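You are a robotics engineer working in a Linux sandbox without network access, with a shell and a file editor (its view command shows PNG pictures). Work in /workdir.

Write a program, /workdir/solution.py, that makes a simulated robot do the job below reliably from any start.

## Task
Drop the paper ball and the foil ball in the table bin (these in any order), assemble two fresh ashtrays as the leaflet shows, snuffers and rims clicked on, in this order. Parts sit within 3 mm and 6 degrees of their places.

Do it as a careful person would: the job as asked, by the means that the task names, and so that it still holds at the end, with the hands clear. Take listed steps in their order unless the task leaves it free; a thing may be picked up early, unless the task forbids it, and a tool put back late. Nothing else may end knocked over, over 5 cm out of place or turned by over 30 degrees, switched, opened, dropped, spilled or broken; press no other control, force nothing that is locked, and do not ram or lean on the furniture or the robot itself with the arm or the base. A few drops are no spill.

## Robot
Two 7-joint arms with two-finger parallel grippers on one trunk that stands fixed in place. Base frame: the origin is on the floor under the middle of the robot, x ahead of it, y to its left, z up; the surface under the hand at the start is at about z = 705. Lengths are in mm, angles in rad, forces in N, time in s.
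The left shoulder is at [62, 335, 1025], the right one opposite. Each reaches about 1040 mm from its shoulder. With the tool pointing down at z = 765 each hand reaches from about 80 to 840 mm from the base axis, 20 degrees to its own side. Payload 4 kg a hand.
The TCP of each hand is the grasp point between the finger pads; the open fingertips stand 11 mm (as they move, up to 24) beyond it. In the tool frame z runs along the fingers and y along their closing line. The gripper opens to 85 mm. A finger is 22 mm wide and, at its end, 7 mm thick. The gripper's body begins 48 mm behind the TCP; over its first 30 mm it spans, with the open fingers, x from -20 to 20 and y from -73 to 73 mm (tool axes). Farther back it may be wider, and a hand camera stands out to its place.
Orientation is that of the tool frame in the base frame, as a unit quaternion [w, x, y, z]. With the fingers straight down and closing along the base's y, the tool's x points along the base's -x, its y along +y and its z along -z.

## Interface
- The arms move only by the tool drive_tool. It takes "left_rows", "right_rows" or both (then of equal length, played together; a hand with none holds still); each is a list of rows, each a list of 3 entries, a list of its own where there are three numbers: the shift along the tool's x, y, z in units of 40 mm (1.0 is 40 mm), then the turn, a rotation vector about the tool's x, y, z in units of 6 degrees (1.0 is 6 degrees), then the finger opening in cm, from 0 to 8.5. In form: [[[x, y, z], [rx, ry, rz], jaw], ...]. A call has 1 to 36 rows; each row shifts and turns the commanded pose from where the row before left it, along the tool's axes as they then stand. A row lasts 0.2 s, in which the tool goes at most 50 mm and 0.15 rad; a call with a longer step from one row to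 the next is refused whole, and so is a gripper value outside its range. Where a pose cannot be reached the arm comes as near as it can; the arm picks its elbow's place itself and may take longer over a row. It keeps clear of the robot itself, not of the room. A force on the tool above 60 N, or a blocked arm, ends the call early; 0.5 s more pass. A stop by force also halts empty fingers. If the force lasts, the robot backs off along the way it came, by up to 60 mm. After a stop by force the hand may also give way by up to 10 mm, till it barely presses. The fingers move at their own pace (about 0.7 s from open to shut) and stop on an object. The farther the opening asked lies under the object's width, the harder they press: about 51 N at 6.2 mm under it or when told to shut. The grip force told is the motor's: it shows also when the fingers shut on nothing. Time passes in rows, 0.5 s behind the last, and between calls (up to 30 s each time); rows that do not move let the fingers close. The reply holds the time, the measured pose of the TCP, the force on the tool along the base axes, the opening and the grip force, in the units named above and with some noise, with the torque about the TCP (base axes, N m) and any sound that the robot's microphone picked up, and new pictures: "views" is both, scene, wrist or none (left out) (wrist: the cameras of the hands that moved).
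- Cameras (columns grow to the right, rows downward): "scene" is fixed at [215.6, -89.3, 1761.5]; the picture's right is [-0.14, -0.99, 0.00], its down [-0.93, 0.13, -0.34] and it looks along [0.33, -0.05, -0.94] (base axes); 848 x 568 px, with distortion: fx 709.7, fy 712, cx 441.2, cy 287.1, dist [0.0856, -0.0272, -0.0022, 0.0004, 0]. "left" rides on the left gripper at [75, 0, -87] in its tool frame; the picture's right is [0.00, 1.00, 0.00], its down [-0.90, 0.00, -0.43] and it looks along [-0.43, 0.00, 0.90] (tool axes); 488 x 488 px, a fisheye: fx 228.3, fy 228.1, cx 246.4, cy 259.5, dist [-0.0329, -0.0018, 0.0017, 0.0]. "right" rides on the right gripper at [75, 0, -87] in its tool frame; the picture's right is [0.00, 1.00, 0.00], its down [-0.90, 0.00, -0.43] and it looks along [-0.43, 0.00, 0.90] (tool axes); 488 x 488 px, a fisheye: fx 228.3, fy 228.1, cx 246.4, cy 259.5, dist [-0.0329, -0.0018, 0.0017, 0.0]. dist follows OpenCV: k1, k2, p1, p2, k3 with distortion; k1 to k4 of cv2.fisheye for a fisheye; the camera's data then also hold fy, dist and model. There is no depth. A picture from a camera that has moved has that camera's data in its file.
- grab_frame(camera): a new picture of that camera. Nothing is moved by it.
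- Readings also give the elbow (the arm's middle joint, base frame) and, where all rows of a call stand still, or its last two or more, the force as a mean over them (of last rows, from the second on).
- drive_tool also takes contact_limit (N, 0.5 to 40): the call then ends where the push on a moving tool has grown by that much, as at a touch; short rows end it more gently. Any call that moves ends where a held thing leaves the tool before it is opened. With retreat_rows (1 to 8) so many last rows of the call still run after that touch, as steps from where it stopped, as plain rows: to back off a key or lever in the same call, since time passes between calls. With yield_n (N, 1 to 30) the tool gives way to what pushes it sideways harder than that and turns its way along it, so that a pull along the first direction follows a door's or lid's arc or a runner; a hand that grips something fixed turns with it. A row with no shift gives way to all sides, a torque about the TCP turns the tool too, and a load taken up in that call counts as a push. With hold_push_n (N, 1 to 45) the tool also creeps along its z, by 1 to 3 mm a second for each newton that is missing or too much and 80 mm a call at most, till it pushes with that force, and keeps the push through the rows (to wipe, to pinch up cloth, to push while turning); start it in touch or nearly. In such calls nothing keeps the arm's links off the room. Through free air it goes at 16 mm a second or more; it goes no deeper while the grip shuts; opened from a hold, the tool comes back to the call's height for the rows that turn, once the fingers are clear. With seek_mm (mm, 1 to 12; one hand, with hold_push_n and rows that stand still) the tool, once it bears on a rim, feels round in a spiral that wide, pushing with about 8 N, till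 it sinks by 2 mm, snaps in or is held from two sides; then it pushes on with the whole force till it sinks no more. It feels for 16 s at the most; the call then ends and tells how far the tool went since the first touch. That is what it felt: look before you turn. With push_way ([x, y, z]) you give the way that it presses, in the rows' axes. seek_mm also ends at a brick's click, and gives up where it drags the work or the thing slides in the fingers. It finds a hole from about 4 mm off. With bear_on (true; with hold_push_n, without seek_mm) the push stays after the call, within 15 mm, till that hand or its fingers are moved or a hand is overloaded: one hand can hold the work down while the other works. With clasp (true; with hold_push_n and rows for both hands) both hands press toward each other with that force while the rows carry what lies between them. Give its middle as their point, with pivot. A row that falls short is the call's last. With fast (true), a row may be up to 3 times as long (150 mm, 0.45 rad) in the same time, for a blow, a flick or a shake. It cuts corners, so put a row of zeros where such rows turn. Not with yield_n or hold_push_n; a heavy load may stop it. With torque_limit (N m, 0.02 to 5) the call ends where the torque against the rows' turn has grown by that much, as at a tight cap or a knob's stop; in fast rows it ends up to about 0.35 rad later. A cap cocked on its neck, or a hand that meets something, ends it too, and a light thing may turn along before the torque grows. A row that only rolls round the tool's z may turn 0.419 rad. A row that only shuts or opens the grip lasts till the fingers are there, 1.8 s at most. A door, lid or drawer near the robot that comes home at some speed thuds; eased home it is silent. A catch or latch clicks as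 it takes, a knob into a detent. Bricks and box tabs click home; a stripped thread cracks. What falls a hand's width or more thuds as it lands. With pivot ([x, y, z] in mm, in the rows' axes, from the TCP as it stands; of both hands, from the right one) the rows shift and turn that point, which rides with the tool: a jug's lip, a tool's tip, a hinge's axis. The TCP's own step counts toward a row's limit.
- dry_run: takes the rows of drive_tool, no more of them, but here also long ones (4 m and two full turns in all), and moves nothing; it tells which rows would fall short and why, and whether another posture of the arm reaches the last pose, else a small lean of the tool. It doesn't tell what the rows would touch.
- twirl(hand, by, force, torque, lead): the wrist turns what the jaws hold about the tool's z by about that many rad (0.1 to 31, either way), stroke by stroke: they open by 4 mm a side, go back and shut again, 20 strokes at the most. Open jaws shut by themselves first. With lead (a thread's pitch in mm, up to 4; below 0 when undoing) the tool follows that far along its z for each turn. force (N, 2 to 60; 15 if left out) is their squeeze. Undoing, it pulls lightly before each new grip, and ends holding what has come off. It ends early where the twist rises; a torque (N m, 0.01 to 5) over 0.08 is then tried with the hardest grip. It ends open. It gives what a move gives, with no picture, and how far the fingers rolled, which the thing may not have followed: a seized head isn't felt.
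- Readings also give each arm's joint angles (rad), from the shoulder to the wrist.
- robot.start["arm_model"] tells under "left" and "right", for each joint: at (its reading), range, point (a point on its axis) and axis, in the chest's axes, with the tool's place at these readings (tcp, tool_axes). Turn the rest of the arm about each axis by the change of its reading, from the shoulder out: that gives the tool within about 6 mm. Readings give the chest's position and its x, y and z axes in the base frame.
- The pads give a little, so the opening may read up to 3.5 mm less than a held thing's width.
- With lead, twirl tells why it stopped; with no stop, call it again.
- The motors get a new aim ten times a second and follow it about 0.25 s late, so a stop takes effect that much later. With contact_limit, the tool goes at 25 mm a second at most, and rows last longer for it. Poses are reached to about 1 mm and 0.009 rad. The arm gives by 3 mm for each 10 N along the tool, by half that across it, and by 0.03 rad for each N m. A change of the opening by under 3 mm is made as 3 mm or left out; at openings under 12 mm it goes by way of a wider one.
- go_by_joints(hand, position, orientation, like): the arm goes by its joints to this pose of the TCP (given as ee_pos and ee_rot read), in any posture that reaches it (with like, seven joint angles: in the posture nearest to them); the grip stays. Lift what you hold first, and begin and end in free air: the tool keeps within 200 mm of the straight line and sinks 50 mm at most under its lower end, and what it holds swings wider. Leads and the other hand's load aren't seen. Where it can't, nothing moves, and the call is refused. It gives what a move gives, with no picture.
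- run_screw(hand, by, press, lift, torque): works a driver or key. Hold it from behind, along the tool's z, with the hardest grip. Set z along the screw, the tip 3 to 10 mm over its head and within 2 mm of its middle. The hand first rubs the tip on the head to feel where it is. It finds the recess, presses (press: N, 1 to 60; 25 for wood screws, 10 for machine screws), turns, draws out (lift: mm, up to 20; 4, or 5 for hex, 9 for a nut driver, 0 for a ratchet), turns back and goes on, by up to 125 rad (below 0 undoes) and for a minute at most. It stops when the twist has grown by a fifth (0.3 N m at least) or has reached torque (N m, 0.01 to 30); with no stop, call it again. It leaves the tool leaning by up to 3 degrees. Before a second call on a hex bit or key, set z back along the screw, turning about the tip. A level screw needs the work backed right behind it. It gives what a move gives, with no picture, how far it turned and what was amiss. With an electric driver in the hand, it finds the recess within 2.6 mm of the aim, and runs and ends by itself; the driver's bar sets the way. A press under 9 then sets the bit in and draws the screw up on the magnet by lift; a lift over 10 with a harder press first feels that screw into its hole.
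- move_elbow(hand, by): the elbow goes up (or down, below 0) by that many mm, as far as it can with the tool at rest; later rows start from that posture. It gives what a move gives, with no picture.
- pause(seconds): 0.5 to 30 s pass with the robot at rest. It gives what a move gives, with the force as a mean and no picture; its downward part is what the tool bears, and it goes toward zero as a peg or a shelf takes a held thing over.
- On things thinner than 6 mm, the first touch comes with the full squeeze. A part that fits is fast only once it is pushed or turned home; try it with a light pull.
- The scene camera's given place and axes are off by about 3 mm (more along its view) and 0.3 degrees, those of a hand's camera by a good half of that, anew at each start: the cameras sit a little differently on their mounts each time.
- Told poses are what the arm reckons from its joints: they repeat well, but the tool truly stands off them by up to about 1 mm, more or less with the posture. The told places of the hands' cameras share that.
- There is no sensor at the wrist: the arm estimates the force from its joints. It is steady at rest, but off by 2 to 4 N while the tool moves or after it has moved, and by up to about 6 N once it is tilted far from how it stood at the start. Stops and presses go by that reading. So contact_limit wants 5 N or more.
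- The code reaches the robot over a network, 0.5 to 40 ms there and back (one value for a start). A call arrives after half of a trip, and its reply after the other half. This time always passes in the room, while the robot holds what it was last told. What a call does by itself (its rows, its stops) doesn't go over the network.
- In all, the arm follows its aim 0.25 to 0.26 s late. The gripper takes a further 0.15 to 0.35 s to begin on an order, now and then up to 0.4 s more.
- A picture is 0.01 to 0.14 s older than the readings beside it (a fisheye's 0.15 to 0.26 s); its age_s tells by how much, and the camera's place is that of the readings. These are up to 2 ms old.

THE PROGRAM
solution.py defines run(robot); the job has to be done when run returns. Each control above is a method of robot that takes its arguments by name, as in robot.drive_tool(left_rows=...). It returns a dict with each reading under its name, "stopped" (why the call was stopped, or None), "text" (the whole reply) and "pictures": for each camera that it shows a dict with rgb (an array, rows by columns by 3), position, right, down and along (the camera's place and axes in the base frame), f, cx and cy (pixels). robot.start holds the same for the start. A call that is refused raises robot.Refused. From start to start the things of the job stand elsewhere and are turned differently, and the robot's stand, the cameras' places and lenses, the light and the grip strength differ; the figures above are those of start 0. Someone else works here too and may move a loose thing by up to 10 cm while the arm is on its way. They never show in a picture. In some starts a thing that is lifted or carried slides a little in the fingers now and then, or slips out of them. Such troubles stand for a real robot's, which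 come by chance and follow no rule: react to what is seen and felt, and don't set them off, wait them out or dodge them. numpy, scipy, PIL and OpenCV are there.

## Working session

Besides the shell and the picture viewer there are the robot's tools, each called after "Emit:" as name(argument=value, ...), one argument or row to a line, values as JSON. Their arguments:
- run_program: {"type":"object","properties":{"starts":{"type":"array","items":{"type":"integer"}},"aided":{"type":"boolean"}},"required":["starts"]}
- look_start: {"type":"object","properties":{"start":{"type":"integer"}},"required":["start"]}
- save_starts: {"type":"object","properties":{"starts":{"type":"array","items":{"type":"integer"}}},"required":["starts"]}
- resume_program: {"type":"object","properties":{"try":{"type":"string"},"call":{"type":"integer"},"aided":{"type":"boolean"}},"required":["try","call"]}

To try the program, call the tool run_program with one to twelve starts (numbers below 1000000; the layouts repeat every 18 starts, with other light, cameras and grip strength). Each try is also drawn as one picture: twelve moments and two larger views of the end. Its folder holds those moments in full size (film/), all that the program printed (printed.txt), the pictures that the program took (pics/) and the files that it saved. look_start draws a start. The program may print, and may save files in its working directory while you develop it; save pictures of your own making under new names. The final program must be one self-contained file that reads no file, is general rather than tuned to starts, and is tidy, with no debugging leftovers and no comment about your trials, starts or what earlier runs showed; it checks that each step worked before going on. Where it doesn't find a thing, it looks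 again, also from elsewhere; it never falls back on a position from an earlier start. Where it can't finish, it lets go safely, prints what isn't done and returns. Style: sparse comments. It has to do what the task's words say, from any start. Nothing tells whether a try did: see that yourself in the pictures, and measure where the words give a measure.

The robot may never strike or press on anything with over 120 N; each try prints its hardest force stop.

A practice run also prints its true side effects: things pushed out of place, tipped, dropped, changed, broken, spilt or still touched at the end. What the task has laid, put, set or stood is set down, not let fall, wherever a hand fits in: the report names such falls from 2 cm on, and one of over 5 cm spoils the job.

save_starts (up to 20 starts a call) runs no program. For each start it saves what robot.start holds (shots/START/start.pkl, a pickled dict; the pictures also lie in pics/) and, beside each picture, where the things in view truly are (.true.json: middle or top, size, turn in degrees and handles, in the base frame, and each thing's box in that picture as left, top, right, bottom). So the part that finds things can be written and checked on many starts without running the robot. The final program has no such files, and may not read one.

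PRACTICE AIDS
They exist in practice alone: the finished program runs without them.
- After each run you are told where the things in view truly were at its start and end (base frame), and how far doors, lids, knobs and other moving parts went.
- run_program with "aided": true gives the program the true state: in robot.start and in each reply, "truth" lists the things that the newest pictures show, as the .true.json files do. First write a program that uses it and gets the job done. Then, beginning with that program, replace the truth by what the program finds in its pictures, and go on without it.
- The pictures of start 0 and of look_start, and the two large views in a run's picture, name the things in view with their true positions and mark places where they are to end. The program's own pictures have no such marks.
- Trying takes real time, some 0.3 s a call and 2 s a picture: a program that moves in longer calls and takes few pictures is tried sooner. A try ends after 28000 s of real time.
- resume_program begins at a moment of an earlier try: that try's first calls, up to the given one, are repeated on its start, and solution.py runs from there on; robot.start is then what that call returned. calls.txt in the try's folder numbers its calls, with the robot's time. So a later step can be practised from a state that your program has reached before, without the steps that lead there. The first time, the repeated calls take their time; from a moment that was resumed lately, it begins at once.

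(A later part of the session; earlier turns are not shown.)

```bash
cd /workdir; grep -E "look.* right|EXTRA|STOP|DRY" runs/008_start20/log.txt | awk '$1<525' | sed -E 's/ +/ /g; s/look [0-9]+ //' | cut -c1-200 | awk 'NR%3==0 || /EXTRA|STOP|DRY/ || ($1>335 && $1<400)'; grep -E "look.* left|EXTRA|STOP|DRY|choose" runs/008_start33/log.txt | tail -12 | sed -E 's/ +/ /g'| cut -c1-250
```

```text
 16.9 c3 EXTRA right joints allow a turn about the tool's z of [3.84, -4.189]
 17.6 c4 EXTRA right joints allow a turn about the tool's z of [3.84, -4.189]
 17.6 c5 find_stand right [479.6 -0.1 966.8] yaw 30 twist -0.18 [ 0.5 0.6 -0.3 1.7 0.2 0.9 -0.3]
 19.5 c6 EXTRA right joints allow a turn about the tool's z of [3.491, -3.665]
 20.2 c7 EXTRA right joints allow a turn about the tool's z of [3.491, -3.665]
 20.2 c8 survey right [608.4 20.1 996.8] yaw 30 twist -0.06 [ 0.5 0.8 -0.2 1.2 0.2 1.2 -0.2]
 24.4 c9 EXTRA right joints allow a turn about the tool's z of [1.396, -5.585]
 25.1 c10 EXTRA right joints allow a turn about the tool's z of [1.396, -5.585]
 25.1 c11 tune_camera right [494.1 74.2 880.9] yaw -68 twist -2.05 [ 0.9 1. 0.2 1.1 -0.2 1.1 -1.9]
 29.1 c12 EXTRA right joints allow a turn about the tool's z of [3.665, -3.665]
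 29.8 c13 EXTRA right joints allow a turn about the tool's z of [3.665, -3.665]
 29.8 c14 tune_camera right [506.5 139.6 921.2] yaw 47 twist -0.00 [ 0.6 0.8 -0.3 1.3 0.3 1. -0.2]
 33.8 c15 EXTRA right joints allow a turn about the tool's z of [5.585, -1.571]
 34.5 c16 EXTRA right joints allow a turn about the tool's z of [5.585, -1.571]
 34.5 c17 tune_camera right [441.3 123.7 880.8] yaw 161 twist 2.05 [ 0.5 1.1 -0.7 1.1 0.7 1.2 1.7]
 39.2 c18 EXTRA right joints allow a turn about the tool's z of [4.538, -4.189]
 39.9 c19 EXTRA right joints allow a turn about the tool's z of [4.538, -4.189]
 39.9 c20 survey right [ 477.6 -184.3 993. ] yaw 30 twist 0.21 [ 0.1 0.3 -0.3 2. 0.1 0.9 0.1]
 42.3 c21 EXTRA right joints allow a turn about the tool's z of [4.363, -4.538]
 47.0 c22 EXTRA left joints allow a turn about the tool's z of [1.92, -5.934]
 47.7 c23 EXTRA left joints allow a turn about the tool's z of [1.92, -5.934]
 51.7 c25 EXTRA left joints allow a turn about the tool's z of [4.014, -4.014]
 52.4 c26 EXTRA left joints allow a turn about the tool's z of [4.014, -4.014]
 56.4 c28 EXTRA left joints allow a turn about the tool's z of [5.934, -1.92]
 57.1 c29 EXTRA left joints allow a turn about the tool's z of [5.934, -1.92]
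 60.1 c31 EXTRA left joints allow a turn about the tool's z of [4.712, -4.189]
 60.9 c32 EXTRA left joints allow a turn about the tool's z of [4.712, -4.189]
 63.2 c34 EXTRA left joints allow a turn about the tool's z of [3.84, -4.887]
 66.1 c35 EXTRA right joints allow a turn about the tool's z of [3.491, -4.014]
 66.8 c36 EXTRA right joints allow a turn about the tool's z of [3.491, -4.014]
 69.6 c38 EXTRA right joints allow a turn about the tool's z of [4.014, -3.142]
 70.3 c39 EXTRA right joints allow a turn about the tool's z of [4.014, -3.142]
 72.1 c41 EXTRA right joints allow a turn about the tool's z of [4.014, -3.142]
 75.4 c42 EXTRA right joints allow a turn about the tool's z of [4.014, -3.142]
 77.0 c43 EXTRA right joints allow a turn about the tool's z of [4.014, -3.142]
 78.1 c44 EXTRA right joints allow a turn about the tool's z of [4.014, -3.142]
 78.9 c45 EXTRA right joints allow a turn about the tool's z of [4.014, -3.142]
 78.9 c45 STOP stopped in row 2 (right hand): the held thing left the tool; the commanded pose is now the measured one
 80.0 c46 EXTRA right joints allow a turn about the tool's z of [4.014, -3.142]
 81.3 c47 EXTRA right joints allow a turn about the tool's z of [3.84, -3.142]
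 83.9 c48 EXTRA right joints allow a turn about the tool's z of [3.665, -3.84]
 84.6 c49 EXTRA right joints allow a turn about the tool's z of [3.665, -3.84]
 84.6 c50 locate right [588.3 10.7 888.9] yaw 30 twist -0.06 [ 0.4 0.9 -0.3 1.4 0.2 0.9 -0.2]
 87.0 c51 EXTRA right joints allow a turn about the tool's z of [4.014, -3.142]
 87.7 c52 EXTRA right joints allow a turn about the tool's z of [4.014, -3.142]
 87.7 c53 pick_ball right [626.2 74. 872.8] yaw 60 twist 0.47 [ 0.4 1. -0.4 1.1 0.4 1.1 0.3]
 89.5 c54 EXTRA right joints allow a turn about the tool's z of [4.014, -3.142]
 92.8 c55 EXTRA right joints allow a turn about the tool's z of [4.014, -3.142]
 94.4 c56 EXTRA right joints allow a turn about the tool's z of [4.014, -3.142]
 96.1 c57 EXTRA right joints allow a turn about the tool's z of [4.014, -3.142]
 96.1 c57 STOP stopped in row 3 (right hand): the held thing left the tool; the commanded pose is now the measured one
 97.0 c58 EXTRA right joints allow a turn about the tool's z of [4.014, -3.142]
 99.8 c59 EXTRA right joints allow a turn about the tool's z of [4.189, -3.491]
 100.5 c60 EXTRA right joints allow a turn about the tool's z of [4.189, -3.491]
 100.5 c61 locate right [ 627.2 -106.7 944.1] yaw 40 twist 0.36 [ 0.2 0.8 -0.3 1.4 0.2 1. 0.2]
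 102.6 c62 EXTRA right joints allow a turn about the tool's z of [3.84, -3.316]
 103.3 c63 EXTRA right joints allow a turn about the tool's z of [3.84, -3.316]
 103.3 c64 bin_ball right [685.7 -57.7 933.4] yaw 40 twist 0.31 [ 0.2 0.9 -0.3 1.1 0.2 1.2 0.2]
 105.7 c65 EXTRA right joints allow a turn about the tool's z of [3.84, -3.316]
 107.2 c66 EXTRA right joints allow a turn about the tool's z of [3.84, -3.316]
 108.1 c67 EXTRA right joints allow a turn about the tool's z of [3.84, -3.316]
 110.2 c68 EXTRA right joints allow a turn about the tool's z of [4.189, -3.491]
 111.0 c69 EXTRA right joints allow a turn about the tool's z of [4.189, -3.491]
 111.0 c70 bin_ball right [ 627. -105.7 929.8] yaw 40 twist 0.35 [ 0.2 0.8 -0.3 1.4 0.3 1. 0.2]
 113.5 c71 EXTRA right joints allow a turn about the tool's z of [3.316, -3.316]
 114.2 c72 EXTRA right joints allow a turn about the tool's z of [3.316, -3.316]
 114.2 c73 locate right [638.2 142. 889.7] yaw 40 twist 0.01 [ 0.6 1.1 -0.3 0.8 0.3 1.2 -0.1]
 116.0 c74 EXTRA right joints allow a turn about the tool's z of [3.142, -3.491]
 116.7 c75 EXTRA right joints allow a turn about the tool's z of [3.142, -3.491]
 116.7 c76 locate right [628.6 198.2 953. ] yaw 40 twist -0.06 [ 0.7 1.1 -0.3 0.7 0.3 1.2 -0.2]
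 119.0 c77 EXTRA right joints allow a turn about the tool's z of [3.316, -3.316]
 119.8 c78 EXTRA right joints allow a turn about the tool's z of [3.316, -3.316]
 119.8 c79 locate right [640.1 133.1 889.5] yaw 40 twist 0.01 [ 0.6 1.1 -0.3 0.8 0.2 1.2 -0.1]
 122.4 c80 EXTRA right joints allow a turn about the tool's z of [3.665, -2.793]
 123.2 c81 EXTRA right joints allow a turn about the tool's z of [3.665, -2.793]
 123.2 c82 pick_ball right [652.5 196.4 886.8] yaw 70 twist 0.54 [ 0.6 1.2 -0.3 0.6 0.3 1.2 0.4]
 124.9 c83 EXTRA right joints allow a turn about the tool's z of [3.665, -2.793]
 128.3 c84 EXTRA right joints allow a turn about the tool's z of [3.84, -2.793]
 129.8 c85 EXTRA right joints allow a turn about the tool's z of [3.84, -2.793]
 130.9 c86 EXTRA right joints allow a turn about the tool's z of [3.84, -2.793]
 132.0 c87 EXTRA right joints allow a turn about the tool's z of [3.84, -2.793]
 134.5 c88 EXTRA right joints allow a turn about the tool's z of [3.84, -2.793]
 135.6 c89 EXTRA right joints allow a turn about the tool's z of [3.665, -2.793]
 138.9 c90 EXTRA right joints allow a turn about the tool's z of [4.189, -3.316]
 139.7 c91 EXTRA right joints allow a turn about the tool's z of [4.189, -3.316]
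 141.8 c93 EXTRA right joints allow a turn about the tool's z of [3.84, -3.316]
 142.5 c94 EXTRA right joints allow a turn about the tool's z of [3.84, -3.316]
 144.9 c96 EXTRA right joints allow a turn about the tool's z of [3.84, -3.316]
 146.4 c97 EXTRA right joints allow a turn about the tool's z of [3.84, -3.316]
 147.5 c98 EXTRA right joints allow a turn about the tool's z of [3.84, -3.316]
 149.8 c99 EXTRA right joints allow a turn about the tool's z of [4.189, -3.491]
 150.5 c100 EXTRA right joints allow a turn about the tool's z of [4.189, -3.491]
 152.8 c102 EXTRA right joints allow a turn about the tool's z of [4.363, -4.363]
 153.6 c103 EXTRA right joints allow a turn about the tool's z of [4.363, -4.363]
 155.3 c105 EXTRA right joints allow a turn about the tool's z of [4.014, -4.189]
 156.0 c106 EXTRA right joints allow a turn about the tool's z of [4.014, -4.189]
 158.0 c108 EXTRA right joints allow a turn about the tool's z of [4.014, -4.189]
 158.7 c109 EXTRA right joints allow a turn about the tool's z of [4.014, -4.189]
 159.4 c110 EXTRA right joints allow a turn about the tool's z of [4.014, -4.189]
 161.6 c111 EXTRA right joints allow a turn about the tool's z of [4.189, -4.363]
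 163.3 c112 EXTRA right joints allow a turn about the tool's z of [4.189, -4.363]
 164.0 c113 EXTRA right joints allow a turn about the tool's z of [4.014, -4.189]
 165.8 c114 EXTRA right joints allow a turn about the tool's z of [4.363, -3.665]
 166.5 c115 EXTRA right joints allow a turn about the tool's z of [4.363, -3.665]
 168.3 c117 EXTRA right joints allow a turn about the tool's z of [4.014, -3.491]
 169.1 c118 EXTRA right joints allow a turn about the tool's z of [4.014, -3.491]
 169.9 c119 EXTRA right joints allow a turn about the tool's z of [4.014, -3.491]
 172.5 c120 EXTRA right joints allow a turn about the tool's z of [4.014, -3.491]
 174.0 c121 EXTRA right joints allow a turn about the tool's z of [4.014, -3.491]
 174.7 c122 EXTRA right joints allow a turn about the tool's z of [4.014, -3.491]
 177.4 c123 EXTRA right joints allow a turn about the tool's z of [4.189, -3.491]
 178.2 c124 EXTRA right joints allow a turn about the tool's z of [4.189, -3.491]
 180.8 c126 EXTRA right joints allow a turn about the tool's z of [4.363, -4.538]
 183.4 c127 EXTRA left joints allow a turn about the tool's z of [3.142, -5.585]
 184.1 c128 EXTRA left joints allow a turn about the tool's z of [3.142, -5.585]
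 186.2 c130 EXTRA left joints allow a turn about the tool's z of [4.014, -4.712]
 186.9 c131 EXTRA left joints allow a turn about the tool's z of [4.014, -4.712]
 189.2 c133 EXTRA left joints allow a turn about the tool's z of [4.014, -4.712]
 189.9 c134 EXTRA left joints allow a turn about the tool's z of [4.014, -4.712]
 191.8 c135 EXTRA left joints allow a turn about the tool's z of [4.014, -4.712]
 193.6 c136 EXTRA left joints allow a turn about the tool's z of [4.014, -4.712]
 194.3 c137 EXTRA left joints allow a turn about the tool's z of [4.014, -4.712]
 196.1 c138 EXTRA left joints allow a turn about the tool's z of [3.665, -4.887]
 196.8 c139 EXTRA left joints allow a turn about the tool's z of [3.665, -4.887]
 198.6 c141 EXTRA left joints allow a turn about the tool's z of [3.665, -4.538]
 199.4 c142 EXTRA left joints allow a turn about the tool's z of [3.665, -4.538]
 200.1 c143 EXTRA left joints allow a turn about the tool's z of [3.665, -4.538]
 202.5 c144 EXTRA left joints allow a turn about the tool's z of [3.665, -4.538]
 204.2 c145 EXTRA left joints allow a turn about the tool's z of [3.665, -4.538]
 204.9 c146 EXTRA left joints allow a turn about the tool's z of [3.665, -4.538]
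 207.7 c147 EXTRA left joints allow a turn about the tool's z of [4.014, -4.363]
 208.5 c148 EXTRA left joints allow a turn about the tool's z of [4.014, -4.363]
 211.1 c150 EXTRA left joints allow a turn about the tool's z of [3.84, -4.887]
 213.2 c151 EXTRA right joints allow a turn about the tool's z of [4.014, -4.189]
 214.0 c152 EXTRA right joints allow a turn about the tool's z of [4.014, -4.189]
 215.6 c154 EXTRA right joints allow a turn about the tool's z of [3.84, -4.014]
 216.3 c155 EXTRA right joints allow a turn about the tool's z of [3.84, -4.014]
 218.3 c157 EXTRA right joints allow a turn about the tool's z of [3.84, -4.014]
 219.1 c158 EXTRA right joints allow a turn about the tool's z of [3.84, -4.014]
 219.8 c159 EXTRA right joints allow a turn about the tool's z of [3.84, -4.014]
 221.9 c160 EXTRA right joints allow a turn about the tool's z of [3.84, -4.014]
 223.6 c161 EXTRA right joints allow a turn about the tool's z of [3.84, -4.014]
 224.4 c162 EXTRA right joints allow a turn about the tool's z of [3.84, -4.014]
 226.5 c163 EXTRA right joints allow a turn about the tool's z of [4.363, -3.665]
 227.2 c164 EXTRA right joints allow a turn about the tool's z of [4.363, -3.665]
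 228.9 c166 EXTRA right joints allow a turn about the tool's z of [4.014, -3.491]
 229.6 c167 EXTRA right joints allow a turn about the tool's z of [4.014, -3.491]
 230.3 c168 EXTRA right joints allow a turn about the tool's z of [4.014, -3.491]
 235.2 c169 EXTRA right joints allow a turn about the tool's z of [4.014, -3.491]
 236.7 c170 EXTRA right joints allow a turn about the tool's z of [4.014, -3.491]
 237.4 c171 EXTRA right joints allow a turn about the tool's z of [4.014, -3.491]
 240.0 c172 EXTRA right joints allow a turn about the tool's z of [4.014, -3.84]
 240.7 c173 EXTRA right joints allow a turn about the tool's z of [4.014, -3.84]
 243.3 c175 EXTRA right joints allow a turn about the tool's z of [4.363, -4.538]
 245.8 c176 EXTRA left joints allow a turn about the tool's z of [4.189, -4.014]
 246.5 c177 EXTRA left joints allow a turn about the tool's z of [4.189, -4.014]
 248.4 c179 EXTRA left joints allow a turn about the tool's z of [3.84, -3.665]
 249.1 c180 EXTRA left joints allow a turn about the tool's z of [3.84, -3.665]
 251.3 c182 EXTRA left joints allow a turn about the tool's z of [3.84, -3.665]
 253.4 c183 EXTRA left joints allow a turn about the tool's z of [3.84, -3.84]
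 255.2 c184 EXTRA left joints allow a turn about the tool's z of [3.84, -3.84]
 255.9 c185 EXTRA left joints allow a turn about the tool's z of [3.84, -3.665]
 258.2 c186 EXTRA left joints allow a turn about the tool's z of [3.84, -4.538]
 258.9 c187 EXTRA left joints allow a turn about the tool's z of [3.84, -4.538]
 260.6 c189 EXTRA left joints allow a turn about the tool's z of [3.665, -4.363]
 261.3 c190 EXTRA left joints allow a turn about the tool's z of [3.665, -4.363]
 262.1 c191 EXTRA left joints allow a turn about the tool's z of [3.665, -4.363]
 266.9 c192 EXTRA left joints allow a turn about the tool's z of [3.665, -4.363]
 268.4 c193 EXTRA left joints allow a turn about the tool's z of [3.665, -4.363]
 269.2 c194 EXTRA left joints allow a turn about the tool's z of [3.665, -4.363]
 271.5 c195 EXTRA left joints allow a turn about the tool's z of [4.014, -4.363]
 272.2 c196 EXTRA left joints allow a turn about the tool's z of [4.014, -4.363]
 275.0 c198 EXTRA left joints allow a turn about the tool's z of [3.84, -4.887]
 276.8 c199 EXTRA right joints allow a turn about the tool's z of [4.014, -4.363]
 277.5 c200 EXTRA right joints allow a turn about the tool's z of [4.014, -4.363]
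 277.5 c201 locate right [ 503.7 -236.1 888.7] yaw 0 twist -0.26 [ 0.2 0.6 -0.1 2. 0.1 0.5 -0.3]
 279.1 c202 EXTRA right joints allow a turn about the tool's z of [3.84, -4.189]
 279.9 c203 EXTRA right joints allow a turn about the tool's z of [3.84, -4.189]
 279.9 c204 pick_part right [ 580.3 -237.2 866.5] yaw -0 twist -0.22 [ 0.2 0.7 -0.1 1.8 0.1 0.6 -0.3]
 281.7 c205 EXTRA right joints allow a turn about the tool's z of [3.84, -4.189]
 282.4 c206 EXTRA right joints allow a turn about the tool's z of [3.84, -4.189]
 283.1 c207 EXTRA right joints allow a turn about the tool's z of [3.84, -4.189]
< truncated lines 183-360 >
...far 1
 416.0 c309 EXTRA right joints allow a turn about the tool's z of [6.283, -0.524]
 416.0 c309 EXTRA hardest press of base, trunk or arm so far 106 N
 416.0 c309 EXTRA stops so far 1
 416.0 c310 seated right [480.8 50.9 898.6] yaw 60 twist 0.35 [ 0.1 1.1 -1.2 1.6 -2.1 -1.2 2.7]
 418.5 c311 EXTRA right joints allow a turn about the tool's z of [6.283, -0.349]
 418.5 c311 EXTRA hardest press of base, trunk or arm so far 106 N
 418.5 c311 EXTRA stops so far 1
 419.2 c312 EXTRA right joints allow a turn about the tool's z of [6.283, -0.349]
 419.2 c312 EXTRA hardest press of base, trunk or arm so far 106 N
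 419.2 c312 EXTRA stops so far 1
 419.9 c313 EXTRA right joints allow a turn about the tool's z of [6.283, -0.349]
 419.9 c313 EXTRA hardest press of base, trunk or arm so far 106 N
 419.9 c313 EXTRA stops so far 1
 422.0 c314 EXTRA right joints allow a turn about the tool's z of [6.283, -0.349]
 422.0 c314 EXTRA hardest press of base, trunk or arm so far 106 N
 422.0 c314 EXTRA stops so far 1
 423.3 c315 EXTRA right joints allow a turn about the tool's z of [6.283, -0.349]
 423.3 c315 EXTRA hardest press of base, trunk or arm so far 106 N
 423.3 c315 EXTRA stops so far 1
 424.6 c316 EXTRA right joints allow a turn about the tool's z of [6.283, -0.349]
 424.6 c316 EXTRA hardest press of base, trunk or arm so far 106 N
 424.6 c316 EXTRA stops so far 1
 425.9 c317 EXTRA right joints allow a turn about the tool's z of [6.283, -0.349]
 425.9 c317 EXTRA hardest press of base, trunk or arm so far 106 N
 425.9 c317 EXTRA stops so far 1
 426.7 c318 EXTRA right joints allow a turn about the tool's z of [6.283, -0.349]
 426.7 c318 EXTRA hardest press of base, trunk or arm so far 106 N
 426.7 c318 EXTRA stops so far 1
 427.5 c319 EXTRA right joints allow a turn about the tool's z of [6.283, -0.349]
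 427.5 c319 EXTRA hardest press of base, trunk or arm so far 106 N
 427.5 c319 EXTRA stops so far 1
 431.0 c320 EXTRA right joints allow a turn about the tool's z of [5.934, -1.396]
 431.0 c320 EXTRA hardest press of base, trunk or arm so far 106 N
 431.0 c320 EXTRA stops so far 1
 433.7 c321 EXTRA left joints allow a turn about the tool's z of [4.538, -4.363]
 433.7 c321 EXTRA hardest press of base, trunk or arm so far 106 N
 433.7 c321 EXTRA stops so far 1
 434.4 c322 EXTRA left joints allow a turn about the tool's z of [4.538, -4.363]
 434.4 c322 EXTRA hardest press of base, trunk or arm so far 106 N
 434.4 c322 EXTRA stops so far 1
 436.3 c324 EXTRA left joints allow a turn about the tool's z of [4.189, -4.712]
 436.3 c324 EXTRA hardest press of base, trunk or arm so far 106 N
 436.3 c324 EXTRA stops so far 1
 437.0 c325 EXTRA left joints allow a turn about the tool's z of [4.189, -4.712]
 437.0 c325 EXTRA hardest press of base, trunk or arm so far 106 N
 437.0 c325 EXTRA stops so far 1
 439.2 c327 EXTRA left joints allow a turn about the tool's z of [4.887, -3.84]
 439.2 c327 EXTRA hardest press of base, trunk or arm so far 106 N
 439.2 c327 EXTRA stops so far 1
 439.9 c328 EXTRA left joints allow a turn about the tool's z of [4.887, -3.84]
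 439.9 c328 EXTRA hardest press of base, trunk or arm so far 106 N
 439.9 c328 EXTRA stops so far 1
 444.1 c330 EXTRA left joints allow a turn about the tool's z of [3.142, -5.236]
 444.1 c330 EXTRA hardest press of base, trunk or arm so far 106 N
 444.1 c330 EXTRA stops so far 1
 444.9 c331 EXTRA left joints allow a turn about the tool's z of [3.142, -5.236]
 444.9 c331 EXTRA hardest press of base, trunk or arm so far 106 N
 444.9 c331 EXTRA stops so far 1
 447.7 c333 EXTRA left joints allow a turn about the tool's z of [3.142, -5.061]
 447.7 c333 EXTRA hardest press of base, trunk or arm so far 106 N
 447.7 c333 EXTRA stops so far 1
 448.4 c334 EXTRA left joints allow a turn about the tool's z of [3.142, -5.061]
 448.4 c334 EXTRA hardest press of base, trunk or arm so far 106 N
 448.4 c334 EXTRA stops so far 1
 450.1 c335 EXTRA left joints allow a turn about the tool's z of [3.142, -5.061]
 450.1 c335 EXTRA hardest press of base, trunk or arm so far 106 N
 450.1 c335 EXTRA stops so far 1
 451.0 c336 EXTRA left joints allow a turn about the tool's z of [3.142, -5.236]
 451.0 c336 EXTRA hardest press of base, trunk or arm so far 106 N
 451.0 c336 EXTRA stops so far 1
 451.0 c337 DRY ['left hand would fall short'] left hand would fall short: row 3, 4, 5, 6 (row 3: joint 4 at its end (1 is at the shoulder); short by 29.0 mm and 0.262 rad; another posture of the arm 
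 451.0 c338 DRY [] every row is in reach
 457.3 c339 EXTRA left joints allow a turn about the tool's z of [4.014, -3.316]
 457.3 c339 EXTRA hardest press of base, trunk or arm so far 106 N
 457.3 c339 EXTRA stops so far 1
 458.1 c340 EXTRA left joints allow a turn about the tool's z of [4.014, -3.316]
 458.1 c340 EXTRA hardest press of base, trunk or arm so far 106 N
 458.1 c340 EXTRA stops so far 1
 461.3 c342 EXTRA left joints allow a turn about the tool's z of [4.014, -3.316]
 461.3 c342 EXTRA hardest press of base, trunk or arm so far 106 N
 461.3 c342 EXTRA stops so far 1
 462.8 c343 EXTRA left joints allow a turn about the tool's z of [4.014, -3.316]
 462.8 c343 EXTRA hardest press of base, trunk or arm so far 106 N
 462.8 c343 EXTRA stops so far 1
 463.5 c344 EXTRA left joints allow a turn about the tool's z of [4.014, -3.316]
 463.5 c344 EXTRA hardest press of base, trunk or arm so far 106 N
 463.5 c344 EXTRA stops so far 1
 467.8 c345 EXTRA left joints allow a turn about the tool's z of [5.411, -1.92]
 467.8 c345 EXTRA hardest press of base, trunk or arm so far 106 N
 467.8 c345 EXTRA stops so far 1
 468.6 c346 EXTRA left joints allow a turn about the tool's z of [5.411, -1.92]
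 468.6 c346 EXTRA hardest press of base, trunk or arm so far 106 N
 468.6 c346 EXTRA stops so far 1
 470.2 c348 EXTRA left joints allow a turn about the tool's z of [5.76, -1.396]
 470.2 c348 EXTRA hardest press of base, trunk or arm so far 106 N
 470.2 c348 EXTRA stops so far 1
 470.9 c349 EXTRA left joints allow a turn about the tool's z of [5.76, -1.396]
 470.9 c349 EXTRA hardest press of base, trunk or arm so far 106 N
 470.9 c349 EXTRA stops so far 1
 472.9 c351 EXTRA left joints allow a turn about the tool's z of [5.76, -1.396]
 472.9 c351 EXTRA hardest press of base, trunk or arm so far 106 N
 472.9 c351 EXTRA stops so far 1
 474.9 c352 EXTRA left joints allow a turn about the tool's z of [5.76, -1.396]
 474.9 c352 EXTRA hardest press of base, trunk or arm so far 106 N
 474.9 c352 EXTRA stops so far 1
 476.6 c353 EXTRA left joints allow a turn about the tool's z of [5.76, -1.396]
 476.6 c353 EXTRA hardest press of base, trunk or arm so far 106 N
 476.6 c353 EXTRA stops so far 1
 477.3 c354 EXTRA left joints allow a turn about the tool's z of [5.76, -1.396]
 477.3 c354 EXTRA hardest press of base, trunk or arm so far 106 N
 477.3 c354 EXTRA stops so far 1
 478.9 c355 EXTRA left joints allow a turn about the tool's z of [5.585, -1.396]
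 478.9 c355 EXTRA hardest press of base, trunk or arm so far 106 N
 478.9 c355 EXTRA stops so far 1
 479.6 c356 EXTRA left joints allow a turn about the tool's z of [5.585, -1.396]
 479.6 c356 EXTRA hardest press of base, trunk or arm so far 106 N
 479.6 c356 EXTRA stops so far 1
 481.2 c358 EXTRA left joints allow a turn about the tool's z of [5.76, -1.222]
 481.2 c358 EXTRA hardest press of base, trunk or arm so far 106 N
 481.2 c358 EXTRA stops so far 1
 482.0 c359 EXTRA left joints allow a turn about the tool's z of [5.76, -1.222]
 482.0 c359 EXTRA hardest press of base, trunk or arm so far 106 N
 482.0 c359 EXTRA stops so far 1
 482.7 c360 EXTRA left joints allow a turn about the tool's z of [5.76, -1.222]
 482.7 c360 EXTRA hardest press of base, trunk or arm so far 106 N
 482.7 c360 EXTRA stops so far 1
 485.0 c361 EXTRA left joints allow a turn about the tool's z of [5.76, -1.222]
 485.0 c361 EXTRA hardest press of base, trunk or arm so far 106 N
 485.0 c361 EXTRA stops so far 1
 486.3 c362 EXTRA left joints allow a turn about the tool's z of [5.76, -1.222]
 486.3 c362 EXTRA hardest press of base, trunk or arm so far 106 N
 486.3 c362 EXTRA stops so far 1
 487.0 c363 EXTRA left joints allow a turn about the tool's z of [5.76, -1.222]
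 487.0 c363 EXTRA hardest press of base, trunk or arm so far 106 N
 487.0 c363 EXTRA stops so far 1
 489.4 c364 EXTRA left joints allow a turn about the tool's z of [5.934, -1.222]
 489.4 c364 EXTRA hardest press of base, trunk or arm so far 106 N
 489.4 c364 EXTRA stops so far 1
 490.1 c365 EXTRA left joints allow a turn about the tool's z of [5.934, -1.222]
 490.1 c365 EXTRA hardest press of base, trunk or arm so far 106 N
 490.1 c365 EXTRA stops so far 1
 492.6 c367 EXTRA left joints allow a turn about the tool's z of [5.934, -1.047]
 492.6 c367 EXTRA hardest press of base, trunk or arm so far 106 N
 492.6 c367 EXTRA stops so far 1
 493.3 c368 EXTRA left joints allow a turn about the tool's z of [5.934, -1.047]
 493.3 c368 EXTRA hardest press of base, trunk or arm so far 106 N
 493.3 c368 EXTRA stops so far 1
 494.0 c369 EXTRA left joints allow a turn about the tool's z of [5.934, -1.047]
 494.0 c369 EXTRA hardest press of base, trunk or arm so far 106 N
 494.0 c369 EXTRA stops so far 1
 496.1 c370 EXTRA left joints allow a turn about the tool's z of [5.934, -1.047]
 496.1 c370 EXTRA hardest press of base, trunk or arm so far 106 N
 496.1 c370 EXTRA stops so far 1
 497.4 c371 EXTRA left joints allow a turn about the tool's z of [5.934, -1.047]
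 497.4 c371 EXTRA hardest press of base, trunk or arm so far 106 N
 497.4 c371 EXTRA stops so far 1
 498.7 c372 EXTRA left joints allow a turn about the tool's z of [5.934, -1.047]
 498.7 c372 EXTRA hardest press of base, trunk or arm so far 106 N
 498.7 c372 EXTRA stops so far 1
 500.0 c373 EXTRA left joints allow a turn about the tool's z of [5.934, -1.047]
 500.0 c373 EXTRA hardest press of base, trunk or arm so far 106 N
 500.0 c373 EXTRA stops so far 1
 500.8 c374 EXTRA left joints allow a turn about the tool's z of [5.934, -1.047]
 500.8 c374 EXTRA hardest press of base, trunk or arm so far 106 N
 500.8 c374 EXTRA stops so far 1
 501.5 c375 EXTRA left joints allow a turn about the tool's z of [5.934, -1.047]
 501.5 c375 EXTRA hardest press of base, trunk or arm so far 106 N
 501.5 c375 EXTRA stops so far 1
 504.2 c376 EXTRA left joints allow a turn about the tool's z of [5.585, -1.571]
 504.2 c376 EXTRA hardest press of base, trunk or arm so far 106 N
 504.2 c376 EXTRA stops so far 1
 507.7 c377 EXTRA right joints allow a turn about the tool's z of [5.934, -1.396]
 507.7 c377 EXTRA hardest press of base, trunk or arm so far 106 N
 507.7 c377 EXTRA stops so far 1
 508.4 c378 EXTRA right joints allow a turn about the tool's z of [5.934, -1.396]
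 508.4 c378 EXTRA hardest press of base, trunk or arm so far 106 N
 508.4 c378 EXTRA stops so far 1
 508.4 c379 locate right [ 389.2 -237.4 889.3] yaw 10 twist -0.16 [-0.5 0.7 -1.1 2.4 -2.1 -0.7 1.9]
 510.1 c380 EXTRA right joints allow a turn about the tool's z of [5.934, -1.222]
 510.1 c380 EXTRA hardest press of base, trunk or arm so far 106 N
 510.1 c380 EXTRA stops so far 1
 510.8 c381 EXTRA right joints allow a turn about the tool's z of [5.934, -1.222]
 510.8 c381 EXTRA hardest press of base, trunk or arm so far 106 N
 510.8 c381 EXTRA stops so far 1
 512.9 c383 EXTRA right joints allow a turn about the tool's z of [6.109, -1.222]
 512.9 c383 EXTRA hardest press of base, trunk or arm so far 106 N
 512.9 c383 EXTRA stops so far 1
 514.6 c384 EXTRA right joints allow a turn about the tool's z of [6.109, -1.222]
 514.6 c384 EXTRA hardest press of base, trunk or arm so far 106 N
 514.6 c384 EXTRA stops so far 1
 516.3 c385 EXTRA right joints allow a turn about the tool's z of [6.109, -1.222]
 516.3 c385 EXTRA hardest press of base, trunk or arm so far 106 N
 516.3 c385 EXTRA stops so far 1
 517.2 c386 EXTRA right joints allow a turn about the tool's z of [6.109, -1.222]
 517.2 c386 EXTRA hardest press of base, trunk or arm so far 106 N
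 517.2 c386 EXTRA stops so far 1
 520.4 c387 EXTRA right hand out of reach, approached as far as the arm can row 11 (row 11: joint 7 at its end (1 is at the shoulder); short by 7.0 mm and 0.035 rad)
 520.4 c387 EXTRA right joints allow a turn about the tool's z of [6.109, 0.0]
 520.4 c387 EXTRA hardest press of base, trunk or arm so far 106 N
 520.4 c387 EXTRA stops so far 1
 521.1 c388 EXTRA right hand out of reach, approached as far as the arm can row 1 (row 1: joint 7 at its end (1 is at the shoulder); short by 17.0 mm and 0.105 rad)
 521.1 c388 EXTRA right joints allow a turn about the tool's z of [6.109, 0.0]
 521.1 c388 EXTRA hardest press of base, trunk or arm so far 106 N
 521.1 c388 EXTRA stops so far 1
 521.8 c389 EXTRA right hand out of reach, approached as far as the arm can row 1 (row 1: joint 7 at its end (1 is at the shoulder); short by 17.0 mm and 0.105 rad)
 521.8 c389 EXTRA right joints allow a turn about the tool's z of [6.109, 0.0]
 521.8 c389 EXTRA hardest press of base, trunk or arm so far 106 N
 521.8 c389 EXTRA stops so far 1
 523.0 c390 EXTRA right joints allow a turn about the tool's z of [6.109, 0.0]
 523.0 c390 EXTRA hardest press of base, trunk or arm so far 106 N
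 523.0 c390 EXTRA stops so far 1
 524.3 c391 EXTRA right joints allow a turn about the tool's z of [6.283, 0.0]
 524.3 c391 EXTRA hardest press of base, trunk or arm so far 106 N
 524.3 c391 EXTRA stops so far 1
 432.6 c324 DRY ['left hand would fall short'] left hand would fall short: row 3 (row 3: joint 4 at its end (1 is at the shoulder); short by 25.0 mm and 0.209 rad; another posture of the arm reaches the last
 432.6 c325 DRY ['left hand would fall short'] left hand would fall short: row 3, 4, 5 (row 3: joint 4 at its end (1 is at the shoulder); short by 37.0 mm and 0.332 rad; another posture of the arm reaches th
 432.6 c326 DRY ['left hand would fall short'] left hand would fall short: row 3, 4, 5 (row 3: joint 4 at its end (1 is at the shoulder); short by 45.0 mm and 0.384 rad; another posture of the arm reaches th
 432.6 c327 DRY [] every row is in reach
 440.7 c328 EXTRA left hand out of reach, approached as far as the arm can row 15 (row 15: joint 4, 6, 7 at its end (1 is at the shoulder); short by 6.0 mm and 0.052 rad)
 440.7 c328 EXTRA left joints allow a turn about the tool's z of [6.283, 0.0]
 441.4 c329 EXTRA left hand out of reach, approached as far as the arm can row 1 (row 1: joint 4, 6, 7 at its end (1 is at the shoulder); short by 10.0 mm and 0.07 rad)
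 441.4 c329 EXTRA left joints allow a turn about the tool's z of [6.283, 0.0]
 442.1 c330 EXTRA left hand out of reach, approached as far as the arm can row 1 (row 1: joint 6, 7 at its end (1 is at the shoulder); short by 9.0 mm and 0.07 rad)
 442.1 c330 EXTRA left joints allow a turn about the tool's z of [6.283, 0.0]
 443.2 c331 EXTRA left joints allow a turn about the tool's z of [6.283, 0.0]
 444.6 c332 EXTRA left joints allow a turn about the tool's z of [6.283, 0.0]
```

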